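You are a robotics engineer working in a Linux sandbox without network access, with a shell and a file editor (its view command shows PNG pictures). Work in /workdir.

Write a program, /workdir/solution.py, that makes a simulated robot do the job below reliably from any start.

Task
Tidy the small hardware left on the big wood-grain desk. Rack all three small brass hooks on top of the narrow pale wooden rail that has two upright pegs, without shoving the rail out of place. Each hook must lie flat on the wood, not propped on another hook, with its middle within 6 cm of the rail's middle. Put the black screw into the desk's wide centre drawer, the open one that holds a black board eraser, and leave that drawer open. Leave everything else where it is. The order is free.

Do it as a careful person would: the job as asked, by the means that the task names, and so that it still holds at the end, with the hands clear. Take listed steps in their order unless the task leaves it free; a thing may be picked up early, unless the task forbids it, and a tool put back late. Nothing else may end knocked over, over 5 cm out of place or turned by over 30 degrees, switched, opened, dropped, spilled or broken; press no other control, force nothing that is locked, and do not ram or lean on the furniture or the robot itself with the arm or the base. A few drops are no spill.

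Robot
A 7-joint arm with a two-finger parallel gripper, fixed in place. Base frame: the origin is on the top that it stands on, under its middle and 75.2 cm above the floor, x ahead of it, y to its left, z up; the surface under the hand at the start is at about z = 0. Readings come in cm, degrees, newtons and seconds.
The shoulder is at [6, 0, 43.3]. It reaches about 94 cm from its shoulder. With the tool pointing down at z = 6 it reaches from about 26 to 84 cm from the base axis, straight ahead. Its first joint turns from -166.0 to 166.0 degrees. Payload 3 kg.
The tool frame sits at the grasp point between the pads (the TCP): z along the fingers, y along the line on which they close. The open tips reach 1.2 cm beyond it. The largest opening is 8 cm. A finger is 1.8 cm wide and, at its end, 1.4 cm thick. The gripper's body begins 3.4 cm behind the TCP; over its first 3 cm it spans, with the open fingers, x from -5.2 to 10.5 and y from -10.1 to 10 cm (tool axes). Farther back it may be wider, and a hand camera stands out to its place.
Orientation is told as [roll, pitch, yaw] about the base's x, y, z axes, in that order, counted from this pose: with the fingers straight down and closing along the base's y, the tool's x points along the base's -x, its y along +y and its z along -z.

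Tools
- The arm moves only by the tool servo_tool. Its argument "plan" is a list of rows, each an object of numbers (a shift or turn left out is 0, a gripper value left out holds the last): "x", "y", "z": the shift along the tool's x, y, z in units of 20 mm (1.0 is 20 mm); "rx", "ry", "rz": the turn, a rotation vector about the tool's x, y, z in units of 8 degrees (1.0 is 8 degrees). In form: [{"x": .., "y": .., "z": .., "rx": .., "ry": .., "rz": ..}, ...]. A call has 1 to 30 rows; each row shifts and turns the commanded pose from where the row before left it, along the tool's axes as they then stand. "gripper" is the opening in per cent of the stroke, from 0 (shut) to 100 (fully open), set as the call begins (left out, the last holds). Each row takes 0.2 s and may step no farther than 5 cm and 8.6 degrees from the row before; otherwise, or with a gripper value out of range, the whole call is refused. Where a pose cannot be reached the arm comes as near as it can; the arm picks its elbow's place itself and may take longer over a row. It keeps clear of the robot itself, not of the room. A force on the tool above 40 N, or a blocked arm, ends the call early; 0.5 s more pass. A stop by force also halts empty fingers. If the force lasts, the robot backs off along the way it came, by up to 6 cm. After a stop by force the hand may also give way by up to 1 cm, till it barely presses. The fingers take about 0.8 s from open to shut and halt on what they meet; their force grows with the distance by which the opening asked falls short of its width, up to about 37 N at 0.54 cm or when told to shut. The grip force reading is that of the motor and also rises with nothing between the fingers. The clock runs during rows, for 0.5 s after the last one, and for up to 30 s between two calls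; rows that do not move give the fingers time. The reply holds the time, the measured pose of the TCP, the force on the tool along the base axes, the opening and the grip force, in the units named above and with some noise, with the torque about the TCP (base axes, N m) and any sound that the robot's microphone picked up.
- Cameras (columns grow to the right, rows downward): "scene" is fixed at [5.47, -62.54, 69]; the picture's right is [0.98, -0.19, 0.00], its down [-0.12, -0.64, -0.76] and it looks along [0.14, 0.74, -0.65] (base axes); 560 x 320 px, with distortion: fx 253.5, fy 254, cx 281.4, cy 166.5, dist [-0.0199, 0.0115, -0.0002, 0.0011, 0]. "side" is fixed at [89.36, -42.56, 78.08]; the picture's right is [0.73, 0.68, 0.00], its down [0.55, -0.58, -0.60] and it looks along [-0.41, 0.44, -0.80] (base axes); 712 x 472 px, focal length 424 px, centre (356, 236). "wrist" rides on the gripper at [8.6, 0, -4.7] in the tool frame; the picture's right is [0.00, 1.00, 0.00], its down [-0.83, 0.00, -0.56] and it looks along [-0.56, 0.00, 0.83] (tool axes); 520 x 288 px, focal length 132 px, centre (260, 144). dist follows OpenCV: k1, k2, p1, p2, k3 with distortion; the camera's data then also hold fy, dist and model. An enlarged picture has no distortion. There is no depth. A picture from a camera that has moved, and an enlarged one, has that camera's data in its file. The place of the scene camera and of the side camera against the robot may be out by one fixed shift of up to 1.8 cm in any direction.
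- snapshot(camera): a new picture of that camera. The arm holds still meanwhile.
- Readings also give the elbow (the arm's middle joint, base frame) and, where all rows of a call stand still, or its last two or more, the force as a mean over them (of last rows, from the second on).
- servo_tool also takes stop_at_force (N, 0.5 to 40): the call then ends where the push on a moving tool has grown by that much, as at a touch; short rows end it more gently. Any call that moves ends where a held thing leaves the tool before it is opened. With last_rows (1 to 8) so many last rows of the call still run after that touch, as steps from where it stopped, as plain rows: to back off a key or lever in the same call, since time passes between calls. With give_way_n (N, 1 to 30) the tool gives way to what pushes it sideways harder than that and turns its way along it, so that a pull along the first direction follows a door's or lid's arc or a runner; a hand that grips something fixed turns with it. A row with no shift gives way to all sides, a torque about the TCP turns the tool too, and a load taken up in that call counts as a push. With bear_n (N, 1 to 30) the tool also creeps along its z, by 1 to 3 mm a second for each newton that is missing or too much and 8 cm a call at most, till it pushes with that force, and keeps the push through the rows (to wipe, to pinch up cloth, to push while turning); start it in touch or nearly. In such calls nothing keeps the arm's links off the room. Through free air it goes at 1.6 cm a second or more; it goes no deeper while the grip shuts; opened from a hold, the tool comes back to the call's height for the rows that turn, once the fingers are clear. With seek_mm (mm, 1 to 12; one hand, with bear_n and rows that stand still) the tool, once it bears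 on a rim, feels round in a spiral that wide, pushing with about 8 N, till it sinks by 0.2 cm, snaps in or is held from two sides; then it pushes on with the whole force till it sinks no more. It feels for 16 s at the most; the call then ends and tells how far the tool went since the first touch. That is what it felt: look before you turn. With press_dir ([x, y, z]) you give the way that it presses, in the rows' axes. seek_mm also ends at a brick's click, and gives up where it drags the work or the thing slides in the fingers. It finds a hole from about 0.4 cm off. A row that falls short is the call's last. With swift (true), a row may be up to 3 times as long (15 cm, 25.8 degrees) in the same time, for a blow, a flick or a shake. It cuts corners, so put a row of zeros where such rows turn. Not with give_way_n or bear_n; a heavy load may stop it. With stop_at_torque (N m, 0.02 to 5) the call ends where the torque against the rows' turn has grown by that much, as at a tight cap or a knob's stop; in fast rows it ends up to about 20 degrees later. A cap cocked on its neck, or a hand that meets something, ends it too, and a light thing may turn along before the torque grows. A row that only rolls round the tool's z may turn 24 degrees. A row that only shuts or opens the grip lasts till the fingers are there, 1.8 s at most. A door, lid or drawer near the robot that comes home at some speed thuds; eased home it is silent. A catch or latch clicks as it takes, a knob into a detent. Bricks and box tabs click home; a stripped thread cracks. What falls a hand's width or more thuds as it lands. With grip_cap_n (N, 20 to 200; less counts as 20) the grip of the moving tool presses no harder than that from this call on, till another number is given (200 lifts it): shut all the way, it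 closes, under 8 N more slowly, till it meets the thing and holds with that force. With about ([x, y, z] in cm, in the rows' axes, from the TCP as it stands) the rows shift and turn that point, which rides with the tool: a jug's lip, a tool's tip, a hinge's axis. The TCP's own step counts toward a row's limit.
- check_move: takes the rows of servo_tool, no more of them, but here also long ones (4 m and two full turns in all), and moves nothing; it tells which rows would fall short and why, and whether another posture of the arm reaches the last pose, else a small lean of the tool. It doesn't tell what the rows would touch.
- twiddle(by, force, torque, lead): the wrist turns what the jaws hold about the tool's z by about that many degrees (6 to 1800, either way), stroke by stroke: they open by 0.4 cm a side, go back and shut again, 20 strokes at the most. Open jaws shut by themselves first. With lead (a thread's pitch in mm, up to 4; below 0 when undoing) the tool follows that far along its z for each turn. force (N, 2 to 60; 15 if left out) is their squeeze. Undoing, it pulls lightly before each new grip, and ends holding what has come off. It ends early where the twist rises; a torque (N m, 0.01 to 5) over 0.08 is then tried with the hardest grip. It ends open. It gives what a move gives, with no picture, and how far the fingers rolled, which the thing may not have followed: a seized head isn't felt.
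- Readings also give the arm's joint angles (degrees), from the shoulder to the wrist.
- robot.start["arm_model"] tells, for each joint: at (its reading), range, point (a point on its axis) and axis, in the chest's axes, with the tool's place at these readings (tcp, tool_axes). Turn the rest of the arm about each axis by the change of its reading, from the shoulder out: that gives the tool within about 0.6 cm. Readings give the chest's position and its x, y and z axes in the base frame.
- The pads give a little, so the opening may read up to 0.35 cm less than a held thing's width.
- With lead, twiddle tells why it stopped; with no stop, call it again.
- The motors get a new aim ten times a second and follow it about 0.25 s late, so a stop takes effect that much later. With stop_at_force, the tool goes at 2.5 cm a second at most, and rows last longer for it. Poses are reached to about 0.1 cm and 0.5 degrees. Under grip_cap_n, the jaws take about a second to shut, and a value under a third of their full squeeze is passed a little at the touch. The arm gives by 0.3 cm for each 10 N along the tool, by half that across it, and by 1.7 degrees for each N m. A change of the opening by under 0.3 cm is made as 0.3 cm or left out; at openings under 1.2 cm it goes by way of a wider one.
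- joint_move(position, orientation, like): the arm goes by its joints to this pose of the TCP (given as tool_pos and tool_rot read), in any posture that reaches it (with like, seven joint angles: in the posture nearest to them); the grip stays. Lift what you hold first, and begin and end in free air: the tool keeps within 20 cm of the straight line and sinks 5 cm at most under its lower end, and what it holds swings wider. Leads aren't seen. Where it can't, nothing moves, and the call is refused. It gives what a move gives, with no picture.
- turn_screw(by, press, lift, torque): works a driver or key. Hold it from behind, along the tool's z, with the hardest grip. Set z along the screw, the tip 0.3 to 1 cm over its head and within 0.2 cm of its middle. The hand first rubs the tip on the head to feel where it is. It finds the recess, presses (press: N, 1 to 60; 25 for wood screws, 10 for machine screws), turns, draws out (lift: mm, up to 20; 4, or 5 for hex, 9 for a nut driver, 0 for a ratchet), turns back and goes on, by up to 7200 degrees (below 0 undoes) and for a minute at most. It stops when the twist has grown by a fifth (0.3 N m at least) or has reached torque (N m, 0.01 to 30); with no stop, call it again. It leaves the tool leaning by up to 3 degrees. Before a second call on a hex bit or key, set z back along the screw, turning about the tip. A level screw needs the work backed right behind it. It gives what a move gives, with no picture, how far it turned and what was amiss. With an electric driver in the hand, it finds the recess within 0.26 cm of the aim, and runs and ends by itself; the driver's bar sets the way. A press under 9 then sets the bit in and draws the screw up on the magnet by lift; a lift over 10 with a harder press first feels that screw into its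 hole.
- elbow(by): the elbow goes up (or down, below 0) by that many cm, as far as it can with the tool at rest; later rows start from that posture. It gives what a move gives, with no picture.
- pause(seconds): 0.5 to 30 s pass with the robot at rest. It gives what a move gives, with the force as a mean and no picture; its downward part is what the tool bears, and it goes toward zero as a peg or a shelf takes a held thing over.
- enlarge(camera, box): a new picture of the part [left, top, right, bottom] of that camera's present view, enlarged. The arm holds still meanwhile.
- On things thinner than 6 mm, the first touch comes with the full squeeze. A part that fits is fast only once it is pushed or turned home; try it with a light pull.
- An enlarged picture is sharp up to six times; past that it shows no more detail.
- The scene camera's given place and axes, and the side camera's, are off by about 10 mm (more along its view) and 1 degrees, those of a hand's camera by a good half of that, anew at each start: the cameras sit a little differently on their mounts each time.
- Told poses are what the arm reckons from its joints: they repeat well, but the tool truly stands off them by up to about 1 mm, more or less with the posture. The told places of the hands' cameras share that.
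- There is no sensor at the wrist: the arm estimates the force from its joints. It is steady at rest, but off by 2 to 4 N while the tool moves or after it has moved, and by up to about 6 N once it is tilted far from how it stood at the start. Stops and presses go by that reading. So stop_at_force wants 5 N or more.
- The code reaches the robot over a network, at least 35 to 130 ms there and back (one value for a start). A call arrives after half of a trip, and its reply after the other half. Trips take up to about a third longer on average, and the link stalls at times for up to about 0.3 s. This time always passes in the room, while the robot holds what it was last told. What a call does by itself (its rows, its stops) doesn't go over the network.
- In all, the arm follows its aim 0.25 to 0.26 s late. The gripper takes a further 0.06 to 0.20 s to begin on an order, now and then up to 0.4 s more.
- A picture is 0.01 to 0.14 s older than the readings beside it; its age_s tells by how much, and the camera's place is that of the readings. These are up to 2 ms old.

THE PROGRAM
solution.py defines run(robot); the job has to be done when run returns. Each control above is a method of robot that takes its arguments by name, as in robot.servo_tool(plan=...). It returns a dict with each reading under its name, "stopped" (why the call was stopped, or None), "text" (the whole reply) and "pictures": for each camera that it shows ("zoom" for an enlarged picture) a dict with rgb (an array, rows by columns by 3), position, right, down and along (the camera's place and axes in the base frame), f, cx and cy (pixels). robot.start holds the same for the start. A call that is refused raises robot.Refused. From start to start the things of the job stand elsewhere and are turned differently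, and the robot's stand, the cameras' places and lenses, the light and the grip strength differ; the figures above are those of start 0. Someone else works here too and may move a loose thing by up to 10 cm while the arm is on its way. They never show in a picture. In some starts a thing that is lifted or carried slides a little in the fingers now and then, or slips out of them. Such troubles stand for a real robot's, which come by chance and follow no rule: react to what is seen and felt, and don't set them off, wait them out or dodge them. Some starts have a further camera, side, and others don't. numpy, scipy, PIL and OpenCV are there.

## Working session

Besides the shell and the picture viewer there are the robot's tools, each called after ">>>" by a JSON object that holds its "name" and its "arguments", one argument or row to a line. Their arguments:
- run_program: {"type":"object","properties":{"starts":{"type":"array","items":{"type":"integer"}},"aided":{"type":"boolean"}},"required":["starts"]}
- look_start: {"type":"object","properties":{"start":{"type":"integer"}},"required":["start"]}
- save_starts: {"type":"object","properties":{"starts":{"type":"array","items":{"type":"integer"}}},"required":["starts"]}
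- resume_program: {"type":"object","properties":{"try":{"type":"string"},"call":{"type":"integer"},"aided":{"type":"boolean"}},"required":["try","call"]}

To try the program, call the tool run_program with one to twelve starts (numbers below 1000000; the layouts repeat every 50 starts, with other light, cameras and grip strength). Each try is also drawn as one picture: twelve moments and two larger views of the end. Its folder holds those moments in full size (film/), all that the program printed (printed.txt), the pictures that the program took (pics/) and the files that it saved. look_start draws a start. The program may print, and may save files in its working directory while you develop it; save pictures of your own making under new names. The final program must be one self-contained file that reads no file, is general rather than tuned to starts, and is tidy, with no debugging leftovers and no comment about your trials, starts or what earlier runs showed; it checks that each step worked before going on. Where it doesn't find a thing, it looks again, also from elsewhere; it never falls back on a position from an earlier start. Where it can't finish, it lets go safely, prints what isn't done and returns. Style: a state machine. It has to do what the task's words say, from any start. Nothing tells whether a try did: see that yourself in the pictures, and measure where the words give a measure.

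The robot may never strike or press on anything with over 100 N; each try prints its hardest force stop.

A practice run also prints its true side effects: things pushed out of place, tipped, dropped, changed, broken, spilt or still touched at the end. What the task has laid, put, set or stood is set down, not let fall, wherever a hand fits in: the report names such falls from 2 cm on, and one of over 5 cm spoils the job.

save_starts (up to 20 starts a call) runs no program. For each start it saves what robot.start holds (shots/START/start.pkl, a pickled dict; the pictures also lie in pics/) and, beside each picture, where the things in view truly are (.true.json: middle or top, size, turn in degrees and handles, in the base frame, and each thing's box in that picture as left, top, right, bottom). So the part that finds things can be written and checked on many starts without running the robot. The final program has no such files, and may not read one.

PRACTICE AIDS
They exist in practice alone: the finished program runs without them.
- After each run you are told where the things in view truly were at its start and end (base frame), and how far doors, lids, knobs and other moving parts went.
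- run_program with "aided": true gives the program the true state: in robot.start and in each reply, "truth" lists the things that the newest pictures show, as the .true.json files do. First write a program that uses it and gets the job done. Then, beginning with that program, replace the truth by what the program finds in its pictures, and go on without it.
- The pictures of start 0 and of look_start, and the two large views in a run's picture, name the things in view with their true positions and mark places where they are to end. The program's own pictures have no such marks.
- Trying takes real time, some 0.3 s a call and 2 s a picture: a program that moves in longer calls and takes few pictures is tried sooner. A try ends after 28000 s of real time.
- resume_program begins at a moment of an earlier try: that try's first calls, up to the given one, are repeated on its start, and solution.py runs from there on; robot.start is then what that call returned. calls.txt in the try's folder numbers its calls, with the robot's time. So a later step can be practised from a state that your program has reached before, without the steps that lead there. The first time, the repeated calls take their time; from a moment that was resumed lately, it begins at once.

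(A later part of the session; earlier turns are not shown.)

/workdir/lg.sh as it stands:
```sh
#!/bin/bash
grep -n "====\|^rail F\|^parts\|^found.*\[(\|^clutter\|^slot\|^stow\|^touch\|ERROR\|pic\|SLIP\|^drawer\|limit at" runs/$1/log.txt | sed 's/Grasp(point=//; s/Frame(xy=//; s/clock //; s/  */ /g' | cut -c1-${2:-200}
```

>>> {"name": "run_program", "arguments": {
  "starts": [35,36,89,68,84,75,64,58,80,83,56,71]
}}

```text
start 35: the program ran to its end; ended at 231 s after 135 calls; force stops 0; side effects: none; picture: runs/014_start35/film.png
truly, at the start (base frame, cm): cup hook middle [64.7, 47.6, 0.2], turned 13.0 degrees; dowel rail middle [50.0, 35.7, 1.5], turned -12.0 degrees; cup hook middle [39.4, 49.5, 0.2], turned 2.0 degrees; cup hook middle [28.1, 22.6, 0.2], turned 31.0 degrees; cabinet screw middle [40.4, 12.7, 0.5], turned -46.0 degrees; center drawer top [28.3, 56.6, -8.7], turned -135.0 degrees; right rail dowel middle [57.8, 34.1, 3.6], slid to 0.0 (shut 0.0, open 1.2); left rail dowel middle [42.2, 37.4, 3.6], slid to 0.0 (shut 0.0, open 1.2)
truly, at the end (base frame, cm): cup hook middle [53.3, 35.2, 3.2], turned 78.0 degrees; dowel rail middle [50.1, 35.7, 1.5], turned -12.0 degrees; cup hook middle [46.5, 36.3, 3.2], turned -101.0 degrees; cup hook middle [49.9, 35.7, 3.2], turned -102.0 degrees; cabinet screw middle [22.9, 62.1, -8.2], turned -44.0 degrees; center drawer top [28.3, 56.6, -8.7], turned -135.0 degrees; board eraser middle [36.8, 67.9, -7.2], turned -127.0 degrees; center drawer middle [29.9, 54.9, -8.2], slid to 24.0 (shut 0.0, open 30.0); left rail dowel middle [42.3, 37.3, 3.6], slid to 0.0 (shut 0.0, open 1.2); AAA battery middle [57.2, 58.8, 0.5], turned -135.0 degrees
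truly, parts that move: right rail dowel slides from 0 (shut) to 12 (open) mm: 0 at the start, 0 to 0 on the way, 0 at the end; left rail dowel slides from 0 (shut) to 12 (open) mm: 0 at the start, 0 to 0 on the way, 0 at the end; center drawer slides from 0 (shut) to 300 (open) mm: 240 at the start, 240 to 240 on the way, 240 at the end; right top drawer slides from 0 (shut) to 380 (open) mm: 98 at the start, 98 to 98 on the way, 98 at the end; right middle drawer slides from 0 (shut) to 380 (open) mm: 165 at the start, 165 to 165 on the way, 165 at the end; left top drawer slides from 0 (shut) to 380 (open) mm: 78 at the start, 78 to 78 on the way, 78 at the end
Done: three hooks on the rail, the screw in the drawer.
FIND_DRAW:1 SURVEY:1 CHOOSE:7 LOCATE:4 PICK:4 STOW:1 CHECK_DRA:2 CHECK_RAI:4 RACK:3 slips 0 real 423

start 36: the program ran to its end; ended at 247 s after 144 calls; force stops 0; side effects: none; picture: runs/014_start36/film.png
truly, at the start (base frame, cm): cup hook middle [46.0, 12.9, 0.2], turned -55.0 degrees; dowel rail middle [15.2, 46.1, 1.5], turned -8.0 degrees; cup hook middle [25.5, 30.1, 0.2], turned 38.0 degrees; cup hook middle [41.2, 67.9, 0.2], turned -179.0 degrees; cabinet screw middle [51.9, 50.9, 0.5], turned 52.0 degrees; center drawer top [65.0, 20.0, -8.7], turned 90.0 degrees; right rail dowel middle [23.1, 45.0, 3.6], slid to 0.0 (shut 0.0, open 1.2); AAA battery middle [38.0, 14.2, 0.5], turned 90.0 degrees
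truly, at the end (base frame, cm): cup hook middle [18.4, 45.8, 3.2], turned -98.0 degrees; dowel rail middle [15.1, 46.1, 1.5], turned -8.0 degrees; cabinet screw middle [73.0, 19.4, -8.2], turned 0.0 degrees; center drawer top [65.0, 20.0, -8.7], turned 90.0 degrees; board eraser middle [67.0, 6.0, -7.2], turned 98.0 degrees; center drawer middle [62.7, 20.0, -8.2], slid to 24.0 (shut 0.0, open 30.0)
truly, parts that move: right rail dowel slides from 0 (shut) to 12 (open) mm: 0 at the start, 0 to 0 on the way, 0 at the end; center drawer slides from 0 (shut) to 300 (open) mm: 240 at the start, 240 to 240 on the way, 240 at the end; left rail dowel slides from 0 (shut) to 12 (open) mm: 0 at the start, 0 to 0 on the way, 0 at the end; right top drawer slides from 0 (shut) to 380 (open) mm: 98 at the start, 98 to 98 on the way, 98 at the end; right middle drawer slides from 0 (shut) to 380 (open) mm: 165 at the start, 165 to 165 on the way, 165 at the end
Done: three hooks on the rail, the screw in the drawer.
FIND_DRAW:1 SURVEY:1 CHOOSE:7 LOCATE:4 PICK:4 STOW:1 CHECK_DRA:2 CHECK_RAI:4 RACK:3 slips 0 real 452

start 89: the program ran to its end; ended at 242 s after 135 calls; force stops 0; side effects: none; picture: runs/014_start89/film.png
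truly, at the start (base frame, cm): cup hook middle [45.0, 55.7, 0.2], turned -132.0 degrees; dowel rail middle [38.3, 31.4, 1.5], turned -66.0 degrees; cup hook middle [23.2, 40.3, 0.2], turned 136.0 degrees; cup hook middle [10.6, 32.6, 0.2], turned -61.0 degrees; cabinet screw middle [17.5, 26.7, 0.5], turned -104.0 degrees; center drawer top [17.7, 53.0, -8.7], turned -135.0 degrees; center drawer middle [19.3, 51.4, -8.2], slid to 24.0 (shut 0.0, open 30.0)
truly, at the end (base frame, cm): cup hook middle [38.6, 31.3, 3.2], turned 24.0 degrees; dowel rail middle [38.3, 31.5, 1.5], turned -66.0 degrees; cup hook middle [40.1, 28.4, 3.2], turned 24.0 degrees; cup hook middle [37.2, 34.2, 3.2], turned 24.0 degrees; cabinet screw middle [11.4, 60.0, -8.2], turned 135.0 degrees; center drawer top [17.7, 53.0, -8.7], turned -135.0 degrees; center drawer middle [19.3, 51.4, -8.2], slid to 24.0 (shut 0.0, open 30.0); board eraser middle [26.1, 64.4, -7.2], turned -127.0 degrees; left rail dowel middle [35.0, 38.8, 3.6], slid to 0.0 (shut 0.0, open 1.2); AAA battery middle [43.1, 58.7, 0.5], turned -135.0 degrees
truly, parts that move: center drawer slides from 0 (shut) to 300 (open) mm: 240 at the start, 240 to 240 on the way, 240 at the end; left rail dowel slides from 0 (shut) to 12 (open) mm: 0 at the start, 0 to 0 on the way, 0 at the end; right rail dowel slides from 0 (shut) to 12 (open) mm: 0 at the start, 0 to 0 on the way, 0 at the end; right top drawer slides from 0 (shut) to 380 (open) mm: 98 at the start, 98 to 98 on the way, 98 at the end; left top drawer slides from 0 (shut) to 380 (open) mm: 78 at the start, 78 to 78 on the way, 78 at the end; left middle drawer slides from 0 (shut) to 380 (open) mm: 170 at the start, 170 to 170 on the way, 170 at the end
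Done: three hooks on the rail, the screw in the drawer.
FIND_DRAW:1 SURVEY:1 CHOOSE:7 LOCATE:4 PICK:4 STOW:1 CHECK_DRA:2 CHECK_RAI:4 RACK:3 slips 0 real 465

start 68: the program ran to its end; ended at 260 s after 155 calls; force stops 0; side effects: none; picture: runs/014_start68/film.png
truly, at the start (base frame, cm): cup hook middle [64.0, 4.6, 0.2], turned 30.0 degrees; dowel rail middle [43.2, 10.8, 1.5], turned 9.0 degrees; cup hook middle [46.0, -2.5, 0.2], turned -171.0 degrees; cup hook middle [39.8, -16.5, 0.2], turned -1.0 degrees; cabinet screw middle [29.2, -6.8, 0.5], turned 11.0 degrees; center drawer top [55.0, 20.0, -8.7], turned 180.0 degrees; left rail dowel middle [35.3, 9.5, 3.6], slid to 0.0 (shut 0.0, open 1.2); right rail dowel middle [51.1, 12.1, 3.6], slid to 0.0 (shut 0.0, open 1.2); center drawer middle [55.0, 17.6, -8.2], slid to 24.0 (shut 0.0, open 30.0); AAA battery middle [64.9, -7.0, 0.5], turned 180.0 degrees; board eraser middle [69.0, 22.0, -7.2], turned -172.0 degrees
truly, at the end (base frame, cm): cup hook middle [42.8, 10.7, 3.2], turned -80.0 degrees; dowel rail middle [43.1, 10.8, 1.5], turned 10.0 degrees; cup hook middle [39.6, 10.2, 3.2], turned -81.0 degrees; cup hook middle [46.0, 11.2, 3.2], turned -80.0 degrees; cabinet screw middle [49.7, 27.8, -8.3], turned 93.0 degrees; center drawer top [55.0, 20.0, -8.7], turned 180.0 degrees; right rail dowel middle [51.0, 12.1, 3.6], slid to 0.0 (shut 0.0, open 1.2); board eraser middle [69.0, 22.0, -7.2], turned -172.0 degrees; center drawer middle [55.0, 17.6, -8.2], slid to 24.0 (shut 0.0, open 30.0); left rail dowel middle [35.2, 9.5, 3.6], slid to 0.0 (shut 0.0, open 1.2)
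truly, parts that move: left rail dowel slides from 0 (shut) to 12 (open) mm: 0 at the start, 0 to 0 on the way, 0 at the end; right rail dowel slides from 0 (shut) to 12 (open) mm: 0 at the start, 0 to 0 on the way, 0 at the end; center drawer slides from 0 (shut) to 300 (open) mm: 240 at the start, 240 to 240 on the way, 240 at the end; right top drawer slides from 0 (shut) to 380 (open) mm: 98 at the start, 98 to 98 on the way, 98 at the end; right middle drawer slides from 0 (shut) to 380 (open) mm: 165 at the start, 165 to 165 on the way, 165 at the end
Done: three hooks on the rail, the screw in the drawer.
FIND_DRAW:1 SURVEY:1 CHOOSE:9 LOCATE:5 PICK:5 STOW:2 SEARCH:1 CHECK_RAI:5 CHECK_DRA:2 RACK:3 slips 1 real 479

start 84: the program ran to its end; ended at 230 s after 139 calls; force stops 0; side effects: none; picture: runs/014_start84/film.png
truly, at the start (base frame, cm): cup hook middle [67.2, 40.3, 0.2], turned 63.0 degrees; dowel rail middle [57.3, 25.7, 1.5], turned -173.0 degrees; cup hook middle [25.1, 37.3, 0.2], turned -164.0 degrees; cabinet screw middle [35.3, 48.0, 0.5], turned 61.0 degrees; center drawer top [60.0, 55.0, -8.7], turned 180.0 degrees; right rail dowel middle [49.4, 24.7, 3.6], slid to 0.0 (shut 0.0, open 1.2)
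truly, at the end (base frame, cm): cup hook middle [60.9, 26.2, 3.2], turned 97.0 degrees; dowel rail middle [57.3, 25.7, 1.5], turned -173.0 degrees; cabinet screw middle [48.2, 59.3, -8.2], turned -110.0 degrees; center drawer top [60.0, 55.0, -8.7], turned 180.0 degrees; center drawer middle [60.0, 52.7, -8.2], slid to 24.01 (shut 0.0, open 30.0); board eraser middle [74.0, 57.0, -7.2], turned -172.0 degrees; left rail dowel middle [65.3, 26.6, 3.6], slid to 0.0 (shut 0.0, open 1.2)
truly, parts that move: right rail dowel slides from 0 (shut) to 12 (open) mm: 0 at the start, 0 to 0 on the way, 0 at the end; center drawer slides from 0 (shut) to 300 (open) mm: 240 at the start, 240 to 240.1 on the way, 240.1 at the end; left rail dowel slides from 0 (shut) to 12 (open) mm: 0 at the start, 0 to 0 on the way, 0 at the end; right top drawer slides from 0 (shut) to 380 (open) mm: 98 at the start, 98 to 98 on the way, 98 at the end; right middle drawer slides from 0 (shut) to 380 (open) mm: 165 at the start, 165 to 165 on the way, 165 at the end
Done: three hooks on the rail, the screw in the drawer.
FIND_DRAW:1 SURVEY:1 CHOOSE:7 LOCATE:4 PICK:4 STOW:1 CHECK_DRA:2 CHECK_RAI:4 RACK:3 slips 0 real 420

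start 75: the program ran to its end; ended at 255 s after 148 calls; force stops 1, the hardest at 40 N; side effects: long screw was dropped, not set down; cabinet screw was let fall 9 cm into its place; picture: runs/014_start75/film.png
truly, at the start (base frame, cm): cup hook middle [85.2, -1.1, 0.2], turned 42.0 degrees; dowel rail middle [65.4, -18.1, 1.5], turned -113.0 degrees; cup hook middle [69.8, -0.8, 0.2], turned -129.0 degrees; cup hook middle [44.1, 0.1, 0.2], turned -38.0 degrees; cabinet screw middle [45.8, 10.0, 0.5], turned -115.0 degrees; center drawer top [50.0, 20.0, -8.7], turned 180.0 degrees; right rail dowel middle [62.3, -25.5, 3.6], slid to 0.0 (shut 0.0, open 1.2); left rail dowel middle [68.5, -10.7, 3.6], slid to 0.0 (shut 0.0, open 1.2)
truly, at the end (base frame, cm): cup hook middle [65.2, -18.5, 3.2], turned 158.0 degrees; dowel rail middle [65.4, -18.1, 1.5], turned -113.0 degrees; cup hook middle [64.1, -21.6, 3.2], turned 157.0 degrees; cup hook middle [66.4, -15.5, 3.2], turned 157.0 degrees; cabinet screw middle [51.9, 26.9, -8.2], turned -84.0 degrees; center drawer top [50.0, 20.0, -8.7], turned 180.0 degrees; board eraser middle [64.0, 22.0, -7.2], turned -172.0 degrees; center drawer middle [50.0, 17.7, -8.2], slid to 24.01 (shut 0.0, open 30.0)
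truly, parts that move: right rail dowel slides from 0 (shut) to 12 (open) mm: 0 at the start, 0 to 0 on the way, 0 at the end; left rail dowel slides from 0 (shut) to 12 (open) mm: 0 at the start, 0 to 0 on the way, 0 at the end; center drawer slides from 0 (shut) to 300 (open) mm: 240 at the start, 240 to 240.1 on the way, 240.1 at the end; left top drawer slides from 0 (shut) to 380 (open) mm: 78 at the start, 78 to 78 on the way, 78 at the end; left middle drawer slides from 0 (shut) to 380 (open) mm: 170 at the start, 170 to 170 on the way, 170 at the end
Done: three hooks on the rail, the screw in the drawer.
FIND_DRAW:1 SURVEY:1 CHOOSE:8 LOCATE:5 PICK:5 STOW:2 SEARCH:1 CHECK_DRA:2 CHECK_RAI:4 RACK:3 slips 1 real 489

start 64: the program ran to its end; ended at 258 s after 152 calls; force stops 0; side effects: none; picture: runs/014_start64/film.png
truly, at the start (base frame, cm): cup hook middle [46.0, -44.8, 0.2], turned -169.0 degrees; dowel rail middle [29.2, -45.6, 1.5], turned -74.0 degrees; cup hook middle [36.4, -36.4, 0.2], turned -45.0 degrees; cup hook middle [25.3, -22.4, 0.2], turned -103.0 degrees; cabinet screw middle [3.0, -30.3, 0.5], turned 104.0 degrees; center drawer top [53.0, -24.7, -8.7], turned 135.0 degrees; center drawer middle [51.4, -26.4, -8.2], slid to 24.0 (shut 0.0, open 30.0)
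truly, at the end (base frame, cm): cup hook middle [28.3, -42.5, 3.2], turned -164.0 degrees; dowel rail middle [29.2, -45.7, 1.5], turned -74.0 degrees; cup hook middle [30.3, -49.1, 3.2], turned 16.0 degrees; cup hook middle [29.4, -45.8, 3.2], turned -164.0 degrees; cabinet screw middle [59.0, -19.6, -8.3], turned 135.0 degrees; center drawer top [53.0, -24.7, -8.7], turned 135.0 degrees; board eraser middle [64.3, -33.2, -7.2], turned 143.0 degrees; center drawer middle [51.4, -26.4, -8.2], slid to 24.0 (shut 0.0, open 30.0)
truly, parts that move: center drawer slides from 0 (shut) to 300 (open) mm: 240 at the start, 240 to 240 on the way, 240 at the end; left rail dowel slides from 0 (shut) to 12 (open) mm: 0 at the start, 0 to 0 on the way, 0 at the end; right rail dowel slides from 0 (shut) to 12 (open) mm: 0 at the start, 0 to 0 on the way, 0 at the end; right top drawer slides from 0 (shut) to 380 (open) mm: 98 at the start, 98 to 98 on the way, 98 at the end; right middle drawer slides from 0 (shut) to 380 (open) mm: 165 at the start, 165 to 165 on the way, 165 at the end
Done: three hooks on the rail, the screw in the drawer.
FIND_DRAW:1 SURVEY:1 CHOOSE:9 LOCATE:5 PICK:5 STOW:2 SEARCH:1 CHECK_RAI:5 CHECK_DRA:2 RACK:3 slips 1 real 471

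start 58: the program ran to its end; ended at 470 s after 277 calls; force stops 0; side effects: none; picture: runs/014_start58/film.png
truly, at the start (base frame, cm): cup hook middle [59.4, 66.7, 0.2], turned -158.0 degrees; dowel rail middle [60.3, 32.0, 1.5], turned 123.0 degrees; cup hook middle [50.5, 46.7, 0.2], turned -52.0 degrees; cup hook middle [32.6, 46.7, 0.2], turned 30.0 degrees; cabinet screw middle [46.1, 16.0, 0.5], turned -132.0 degrees; center drawer top [21.2, 49.5, -8.7], turned -135.0 degrees; right rail dowel middle [55.9, 38.7, 3.6], slid to 0.0 (shut 0.0, open 1.2); left rail dowel middle [64.7, 25.3, 3.6], slid to 0.0 (shut 0.0, open 1.2); center drawer middle [22.9, 47.8, -8.2], slid to 24.0 (shut 0.0, open 30.0)
truly, at the end (base frame, cm): cup hook middle [59.4, 66.7, 0.2], turned -158.0 degrees; dowel rail middle [60.3, 32.0, 1.5], turned 123.0 degrees; cup hook middle [62.3, 29.2, 3.2], turned 33.0 degrees; cup hook middle [60.4, 32.1, 3.2], turned 33.0 degrees; cabinet screw middle [16.0, 55.3, -8.2], turned -45.0 degrees; center drawer top [21.2, 49.5, -8.7], turned -135.0 degrees; board eraser middle [29.7, 60.8, -7.2], turned -127.0 degrees; center drawer middle [22.9, 47.8, -8.2], slid to 24.0 (shut 0.0, open 30.0)
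truly, parts that move: right rail dowel slides from 0 (shut) to 12 (open) mm: 0 at the start, 0 to 0 on the way, 0 at the end; left rail dowel slides from 0 (shut) to 12 (open) mm: 0 at the start, 0 to 0 on the way, 0 at the end; center drawer slides from 0 (shut) to 300 (open) mm: 240 at the start, 240 to 240 on the way, 240 at the end; left top drawer slides from 0 (shut) to 380 (open) mm: 78 at the start, 78 to 78 on the way, 78 at the end; left middle drawer slides from 0 (shut) to 380 (open) mm: 170 at the start, 170 to 170 on the way, 170 at the end
Not done: 1 of the three hooks not seen racked on the rail.
FIND_DRAW:1 SURVEY:6 CHOOSE:12 LOCATE:6 PICK:3 STOW:1 CHECK_DRA:5 CHECK_RAI:3 RACK:2 slips 0 real 840

start 80: the program ran to its end; ended at 408 s after 253 calls; force stops 0; side effects: none; picture: runs/014_start80/film.png
truly, at the start (base frame, cm): cup hook middle [90.9, -11.6, 0.2], turned 166.0 degrees; dowel rail middle [67.2, -11.6, 1.5], turned -41.0 degrees; cup hook middle [63.8, 4.4, 0.2], turned -58.0 degrees; cup hook middle [49.9, 0.7, 0.2], turned -78.0 degrees; cabinet screw middle [48.7, -18.2, 0.5], turned 41.0 degrees; center drawer top [50.0, 25.0, -8.7], turned 180.0 degrees; center drawer middle [50.0, 22.7, -8.2], slid to 24.0 (shut 0.0, open 30.0); board eraser middle [64.0, 27.0, -7.2], turned -172.0 degrees; left rail dowel middle [61.2, -6.4, 3.6], slid to 0.0 (shut 0.0, open 1.2)
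truly, at the end (base frame, cm): cup hook middle [90.9, -11.6, 0.2], turned 166.0 degrees; dowel rail middle [71.9, -9.0, 1.5], turned -40.0 degrees; cup hook middle [74.8, -11.3, 3.2], turned 50.0 degrees; cup hook middle [69.6, -7.0, 3.2], turned -130.0 degrees; cabinet screw middle [50.7, 32.9, -8.2], turned 91.0 degrees; center drawer top [50.0, 25.0, -8.7], turned 180.0 degrees; board eraser middle [64.0, 27.0, -7.2], turned -172.0 degrees; center drawer middle [50.0, 22.7, -8.2], slid to 24.0 (shut 0.0, open 30.0)
truly, parts that move: center drawer slides from 0 (shut) to 300 (open) mm: 240 at the start, 240 to 240 on the way, 240 at the end; left rail dowel slides from 0 (shut) to 12 (open) mm: 0 at the start, 0 to 0 on the way, 0 at the end; right rail dowel slides from 0 (shut) to 12 (open) mm: 0 at the start, 0 to 0 on the way, 0 at the end; left top drawer slides from 0 (shut) to 380 (open) mm: 78 at the start, 78 to 78 on the way, 78 at the end
Not done: 1 of the three hooks not seen racked on the rail.
FIND_DRAW:1 SURVEY:6 CHOOSE:12 LOCATE:6 PICK:3 STOW:1 CHECK_DRA:5 CHECK_RAI:3 RACK:2 slips 0 real 782

start 83: the program ran to its end; ended at 288 s after 167 calls; force stops 0; side effects: none; picture: runs/014_start83/film.png
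truly, at the start (base frame, cm): cup hook middle [37.6, -4.5, 0.2], turned 161.0 degrees; dowel rail middle [33.6, 41.8, 1.5], turned -105.0 degrees; cup hook middle [44.3, 35.1, 0.2], turned 52.0 degrees; cup hook middle [65.5, 45.5, 0.2], turned 70.0 degrees; cabinet screw middle [86.0, 27.4, 0.5], turned -8.0 degrees; center drawer top [81.3, -10.6, -8.7], turned 45.0 degrees; right rail dowel middle [31.5, 34.1, 3.6], slid to 0.0 (shut 0.0, open 1.2); left rail dowel middle [35.6, 49.5, 3.6], slid to 0.0 (shut 0.0, open 1.2); AAA battery middle [33.3, 6.3, 0.5], turned 45.0 degrees
truly, at the end (base frame, cm): cup hook middle [30.0, 31.6, 3.2], turned 165.0 degrees; dowel rail middle [31.1, 35.5, 1.5], turned -105.0 degrees; cup hook middle [30.7, 34.5, 3.2], turned 165.0 degrees; cup hook middle [31.6, 37.3, 3.2], turned 165.0 degrees; cabinet screw middle [82.5, -16.2, -8.2], turned -44.0 degrees; center drawer top [81.3, -10.6, -8.7], turned 45.0 degrees; center drawer middle [79.7, -9.0, -8.2], slid to 24.0 (shut 0.0, open 30.0); board eraser middle [72.8, -21.9, -7.2], turned 53.0 degrees
truly, parts that move: right rail dowel slides from 0 (shut) to 12 (open) mm: 0 at the start, 0 to 0 on the way, 0 at the end; left rail dowel slides from 0 (shut) to 12 (open) mm: 0 at the start, 0 to 0 on the way, 0 at the end; center drawer slides from 0 (shut) to 300 (open) mm: 240 at the start, 240 to 240 on the way, 240 at the end; right top drawer slides from 0 (shut) to 380 (open) mm: 98 at the start, 98 to 98 on the way, 98 at the end; left top drawer slides from 0 (shut) to 380 (open) mm: 78 at the start, 78 to 78 on the way, 78 at the end
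Done: three hooks on the rail, the screw in the drawer.
FIND_DRAW:1 SURVEY:1 CHOOSE:8 LOCATE:5 PICK:5 STOW:1 CHECK_DRA:2 CHECK_RAI:5 RACK:4 slips 0 real 576

start 56: the program ran to its end; ended at 227 s after 136 calls; force stops 0; side effects: none; picture: runs/014_start56/film.png
truly, at the start (base frame, cm): cup hook middle [35.1, 20.4, 0.2], turned 48.0 degrees; dowel rail middle [54.5, 14.2, 1.5], turned 13.0 degrees; cup hook middle [50.0, 4.1, 0.2], turned 8.0 degrees; cup hook middle [82.9, -10.6, 0.2], turned 70.0 degrees; cabinet screw middle [73.1, 18.4, 0.5], turned -67.0 degrees; center drawer top [35.0, -20.0, -8.7], turned 0.0 degrees; left rail dowel middle [46.7, 12.5, 3.6], slid to 0.0 (shut 0.0, open 1.2); right rail dowel middle [62.3, 15.9, 3.6], slid to 0.0 (shut 0.0, open 1.2); AAA battery middle [31.2, 7.0, 0.5], turned 0.0 degrees
truly, at the end (base frame, cm): cup hook middle [54.9, 14.3, 3.2], turned 103.0 degrees; dowel rail middle [54.6, 14.2, 1.5], turned 13.0 degrees; cup hook middle [58.1, 15.3, 3.2], turned 102.0 degrees; cup hook middle [51.8, 13.8, 3.2], turned 103.0 degrees; cabinet screw middle [34.8, -27.5, -8.2], turned 91.0 degrees; center drawer top [35.0, -20.0, -8.7], turned 0.0 degrees; center drawer middle [35.0, -17.7, -8.2], slid to 24.0 (shut 0.0, open 30.0); board eraser middle [21.0, -22.0, -7.2], turned 8.0 degrees
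truly, parts that move: left rail dowel slides from 0 (shut) to 12 (open) mm: 0 at the start, 0 to 0 on the way, 0 at the end; right rail dowel slides from 0 (shut) to 12 (open) mm: 0 at the start, 0 to 0 on the way, 0 at the end; center drawer slides from 0 (shut) to 300 (open) mm: 240 at the start, 240 to 240 on the way, 240 at the end; right top drawer slides from 0 (shut) to 380 (open) mm: 98 at the start, 98 to 98 on the way, 98 at the end; right middle drawer slides from 0 (shut) to 380 (open) mm: 165 at the start, 165 to 165 on the way, 165 at the end
Done: three hooks on the rail, the screw in the drawer.
FIND_DRAW:1 SURVEY:1 CHOOSE:7 LOCATE:4 PICK:4 STOW:1 CHECK_DRA:2 CHECK_RAI:4 RACK:3 slips 0 real 430

start 71: the program ran to its end; ended at 226 s after 140 calls; force stops 0; side effects: none; picture: runs/014_start71/film.png
truly, at the start (base frame, cm): cup hook middle [66.3, 49.2, 0.2], turned 146.0 degrees; dowel rail middle [68.0, 22.9, 1.5], turned 137.0 degrees; cup hook middle [68.4, 13.5, 0.2], turned 146.0 degrees; cup hook middle [44.2, -2.5, 0.2], turned 55.0 degrees; cabinet screw middle [62.9, 4.4, 0.5], turned 10.0 degrees; center drawer top [24.7, 53.0, -8.7], turned -135.0 degrees; right rail dowel middle [62.1, 28.3, 3.6], slid to 0.0 (shut 0.0, open 1.2); left rail dowel middle [73.9, 17.5, 3.6], slid to 0.0 (shut 0.0, open 1.2); AAA battery middle [70.2, 38.7, 0.5], turned -135.0 degrees
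truly, at the end (base frame, cm): cup hook middle [68.1, 23.1, 3.2], turned 47.0 degrees; dowel rail middle [68.0, 22.9, 1.5], turned 137.0 degrees; cup hook middle [65.5, 25.3, 3.2], turned -131.0 degrees; cup hook middle [70.5, 20.7, 3.2], turned 47.0 degrees; cabinet screw middle [19.3, 58.4, -8.2], turned 133.0 degrees; center drawer top [24.7, 53.0, -8.7], turned -135.0 degrees; board eraser middle [33.2, 64.3, -7.2], turned -127.0 degrees; center drawer middle [26.4, 51.4, -8.2], slid to 24.0 (shut 0.0, open 30.0)
truly, parts that move: right rail dowel slides from 0 (shut) to 12 (open) mm: 0 at the start, 0 to 0 on the way, 0 at the end; left rail dowel slides from 0 (shut) to 12 (open) mm: 0 at the start, 0 to 0 on the way, 0 at the end; center drawer slides from 0 (shut) to 300 (open) mm: 240 at the start, 240 to 240 on the way, 240 at the end; left top drawer slides from 0 (shut) to 380 (open) mm: 78 at the start, 78 to 78 on the way, 78 at the end
Done: three hooks on the rail, the screw in the drawer.
FIND_DRAW:1 SURVEY:1 CHOOSE:7 LOCATE:4 PICK:4 STOW:1 CHECK_DRA:2 CHECK_RAI:4 RACK:3 slips 0 real 448
```

```bash
cd /workdir; ./lg.sh 014_start58; grep check runs/014_start58/log.txt | head -40
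```

```text
1:==== FIND_DRAWER 0
4: [pic 1]
7: [pic 2]
10: [pic 3]
13: [pic 4]
19: [pic 5]
21:drawer Drawer(edge=([24.1 , 45.91]), yaw=(135.33855583220446)), length=(20.0), eraser=Block(frame=Frame(xy=([28.76, 60.35]), yaw=52.181312561035156), half=([6.23, 2.73]), top=-5.7, bottom=-99.0))
22:==== SURVEY 18
26: [pic 6]
30: [pic 7]
34: [pic 8]
37: [pic 9]
41: [pic 10]
45: [pic 11]
49: [pic 12]
54: [pic 13]
59: [pic 14]
62:drawer Drawer(edge=([24.85, 46.58]), yaw=(135.1190278602971)), length=(19.75), eraser=Block(frame=Frame(xy=([29.4 , 60.68]), yaw=53.24907684326172), half=([6.16, 2.71]), top=-5.7, bottom=-99.0))
66: [pic 15]
68:rail ([60.3, 32. ]), yaw=(123.25637628936715))
70:parts [('screw', ([46.04, 16.07]), 47, 0.0, 1.0), ('hook', ([32.5, 46.7]), 30, 0.0, 0.93), ('hook', ([50.37, 46.75]), 308, 0.0, 0.85), ('hook', ([59.37, 66.74]), 200, 0.0, 0.71)]
71:==== CHOOSE 57
72:==== LOCATE 57
78: [pic 16]
79:found 0.0 [('screw', ([46.2, 16.1]), 228, 1, 1.0)]
82:clutter 0 hold ((0, 0), closing=90, width=0.85, cost=0.0, skew=0), 180, 0, (2.4000000000000004), ([ 46.2 , 16.1 , 1.25, 408.11, 0. , 0. ]))
83:==== PICK 75
90:touch True [ 0.04 -0.09 -0.01] early 0.00
95:==== STOW 90
98:stow (([12.5, -0. ]), 0, ([ 15.99, 55.4 , -7.45, 135.12, -0. , 0. ]))
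101: [pic 17]
109:touch True [-0.05 -0.02 0.01] early 0.00
114:==== CHECK_DRAWER 112
118: [pic 18]
119:found -8.7 [('screw', ([15.95, 55.44]), 135, 1, 1.0)]
120:==== CHOOSE 114
121:==== CHECK_RAIL 114
126: [pic 19]
128:rail ([60.3 , 32.06]), yaw=(123.26522353075005))
131:==== CHOOSE 118
132:==== LOCATE 118
138: [pic 20]
139:found 0.0 [('hook', ([50.37, 46.79]), 308, 1, 1.0)]
142:clutter 0 hold ((-1.3, 0), closing=90, width=0.35, cost=0.0, skew=0.0), 0, 0, (2.1500000000000004), ([ 49.57, 47.81, 1.25, 308.26, 0. , -0. ]))
143:==== PICK 125
150:touch True [ 0.03 -0.02 -0.02] early 0.00
155:==== RACK 139
159: [pic 21]
161:rail ([60.3 , 32.03]), yaw=(123.28369471106589))
165:slot (([-3.53, 0. ]), (-90.0), 0, ([ 61.16, 28.36, 4.25, 393.28, 0. , 0. ]))
172:touch True [-0.01 0.01 0.01] early 0.00
177:==== CHECK_RAIL 156
181: [pic 22]
183:rail ([60.31, 32.07]), yaw=(123.27060375488054))
184:found 3.0 [('hook', ([62.31, 29.22]), 394, 1, 0.97)]
186:==== CHOOSE 158
187:==== LOCATE 158
193: [pic 23]
194:found 0.0 [('hook', ([32.5 , 46.67]), 390, 1, 0.99)]
197:clutter 0 hold ((-1.3, 0), closing=90, width=0.35, cost=0.0, skew=0.0), 0, 0, (2.1500000000000004), ([ 31.38, 46.01, 1.25, 390.35, 0. , 0. ]))
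198:==== PICK 164
205:touch True [-0.04 0.01 -0.01] early 0.00
210:==== RACK 178
214: [pic 24]
216:rail ([60.31, 32.03]), yaw=(123.32174714122276))
217:found 3.0 [('hook', ([62.3 , 29.23]), 393, 1, 0.97)]
220:slot (([0., 0.]), (-90.0), 0, ([ 59.23, 31.32, 4.25, 393.32, 0. , 0. ]))
227:touch True [ 0.05 -0.02 0. ] early 0.00
232:==== CHECK_RAIL 195
236: [pic 25]
238:rail ([60.3 , 32.06]), yaw=(123.27668350489424))
239:found 3.0 [('hook', ([60.44, 32.1 ]), 394, 1, 0.99), ('hook', ([62.29, 29.2 ]), 393, 1, 0.98)]
241:==== CHOOSE 197
242:==== LOCATE 197
248: [pic 26]
249:found 0.0 [('hook', ([59.38, 66.8 ]), 202, 1, 1.0)]
250:clutter 0 hold None
251:==== CHOOSE 205
252:==== LOCATE 205
256: [pic 27]
257:found 0.0 [('hook', ([59.36, 66.79]), 202, 1, 1.0)]
258:clutter 0 hold None
259:==== CHOOSE 208
260:==== LOCATE 208
264: [pic 28]
265:found 0.0 [('hook', ([59.35, 66.78]), 202, 1, 0.99)]
268:clutter 0 hold ((0.9, 0), closing=120, width=2.05, cost=8.0, skew=0.0), 0, -40, (3.896397627755756), ([ 58.52, 66.44, 1.54, 232.23, 24.5 , 31.62]))
271: [pic 29]
272:found 0.0 [('hook', ([59.37, 66.82]), 202, 1, 1.0)]
273:clutter 0 hold None
274:==== CHOOSE 212
275:==== SURVEY 212
280: [pic 30]
284: [pic 31]
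288: [pic 32]
292: [pic 33]
295: [pic 34]
299: [pic 35]
303: [pic 36]
307: [pic 37]
311: [pic 38]
317: [pic 39]
319:rail ([60.31, 32.05]), yaw=(123.24671275655385))
320:found 3.0 [('hook', ([60.44, 32.07]), 394, 1, 0.98), ('hook', ([62.31, 29.21]), 394, 1, 0.97)]
321:parts [('screw', ([15.95, 55.44]), 135, -8.7, 1.0), ('hook', ([60.44, 32.07]), 394, 3.0, 0.98), ('hook', ([62.31, 29.21]), 394, 3.0, 0.97), ('hook', ([59.37, 66.74]), 202, 0.0, 0.79), ('screw', ([
322:==== CHECK_DRAWER 254
328: [pic 40]
329:found -8.7 [('screw', ([15.95, 55.44]), 135, 1, 1.0)]
330:==== CHOOSE 273
331:==== SURVEY 273
334: [pic 41]
337: [pic 42]
341: [pic 43]
345: [pic 44]
349: [pic 45]
353: [pic 46]
356: [pic 47]
360: [pic 48]
364: [pic 49]
368: [pic 50]
372: [pic 51]
378: [pic 52]
380:rail ([60.33, 32.04]), yaw=(123.25903040848773))
381:found 3.0 [('hook', ([60.43, 32.09]), 393, 1, 0.99), ('hook', ([62.3 , 29.22]), 393, 1, 0.97)]
382:parts [('screw', ([15.95, 55.44]), 135, -8.7, 1.0), ('hook', ([60.43, 32.09]), 393, 3.0, 0.99), ('hook', ([62.3 , 29.22]), 393, 3.0, 0.97), ('hook', ([59.44, 66.66]), 201, 0.0, 0.83), ('screw', ([
383:==== CHECK_DRAWER 315
389: [pic 53]
390:found -8.7 [('screw', ([16. , 55.39]), 135, 1, 1.0)]
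391:==== CHOOSE 334
392:==== SURVEY 334
395: [pic 54]
398: [pic 55]
402: [pic 56]
406: [pic 57]
410: [pic 58]
414: [pic 59]
418: [pic 60]
421: [pic 61]
425: [pic 62]
429: [pic 63]
432: [pic 64]
436: [pic 65]
439: [pic 66]
445: [pic 67]
447:rail ([60.31, 32.05]), yaw=(123.24555632669185))
448:found 3.0 [('hook', ([60.44, 32.06]), 394, 1, 0.97), ('hook', ([62.31, 29.24]), 393, 1, 0.96)]
449:parts [('screw', ([16. , 55.39]), 135, -8.7, 1.0), ('hook', ([60.44, 32.06]), 394, 3.0, 0.97), ('hook', ([62.31, 29.24]), 393, 3.0, 0.96), ('hook', ([59.37, 66.74]), 201, 0.0, 0.86), ('screw', ([6
450:==== CHECK_DRAWER 379
456: [pic 68]
457:found -8.7 [('screw', ([15.94, 55.45]), 135, 1, 1.0)]
458:==== CHOOSE 401
459:==== SURVEY 401
462: [pic 69]
465: [pic 70]
468: [pic 71]
472: [pic 72]
476: [pic 73]
480: [pic 74]
483: [pic 75]
487: [pic 76]
490: [pic 77]
494: [pic 78]
497: [pic 79]
500: [pic 80]
503: [pic 81]
506: [pic 82]
512: [pic 83]
514:rail ([60.3 , 32.04]), yaw=(123.26195543023151))
515:found 3.0 [('hook', ([60.41, 32.1 ]), 393, 1, 0.98), ('hook', ([62.27, 29.23]), 393, 1, 0.97)]
516:parts [('screw', ([15.94, 55.45]), 135, -8.7, 1.0), ('hook', ([60.41, 32.1 ]), 393, 3.0, 0.98), ('hook', ([62.27, 29.23]), 393, 3.0, 0.97), ('hook', ([59.4 , 66.72]), 200, 0.0, 0.9), ('screw', ([6
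517:==== CHECK_DRAWER 443
523: [pic 84]
524:found -8.7 [('screw', ([15.95, 55.44]), 135, 1, 1.0)]
525:==== CHOOSE 467
check [ 46.2   16.1    1.25 408.11   0.     0.  ] d 40.6 spin 26 every row is in reach
check [ 15.99  55.4   -7.45 135.12  -0.     0.  ] d 56.2 spin 55 every row is in reach
check [ 49.57  47.81   1.25 308.26   0.    -0.  ] d 59.8 spin -99 every row is in reach
check [ 61.16  28.36   4.25 393.28   0.     0.  ] d 56.3 spin 6 every row is in reach
check [ 31.38  46.01   1.25 390.35   0.     0.  ] d 48.7 spin -31 every row is in reach
check [ 59.23  31.32   4.25 393.32   0.     0.  ] d 56.0 spin 3 every row is in reach
check [ 58.52  66.44   1.54 232.23  24.5   31.62] d 71.9 spin 181 every row is in reach
```

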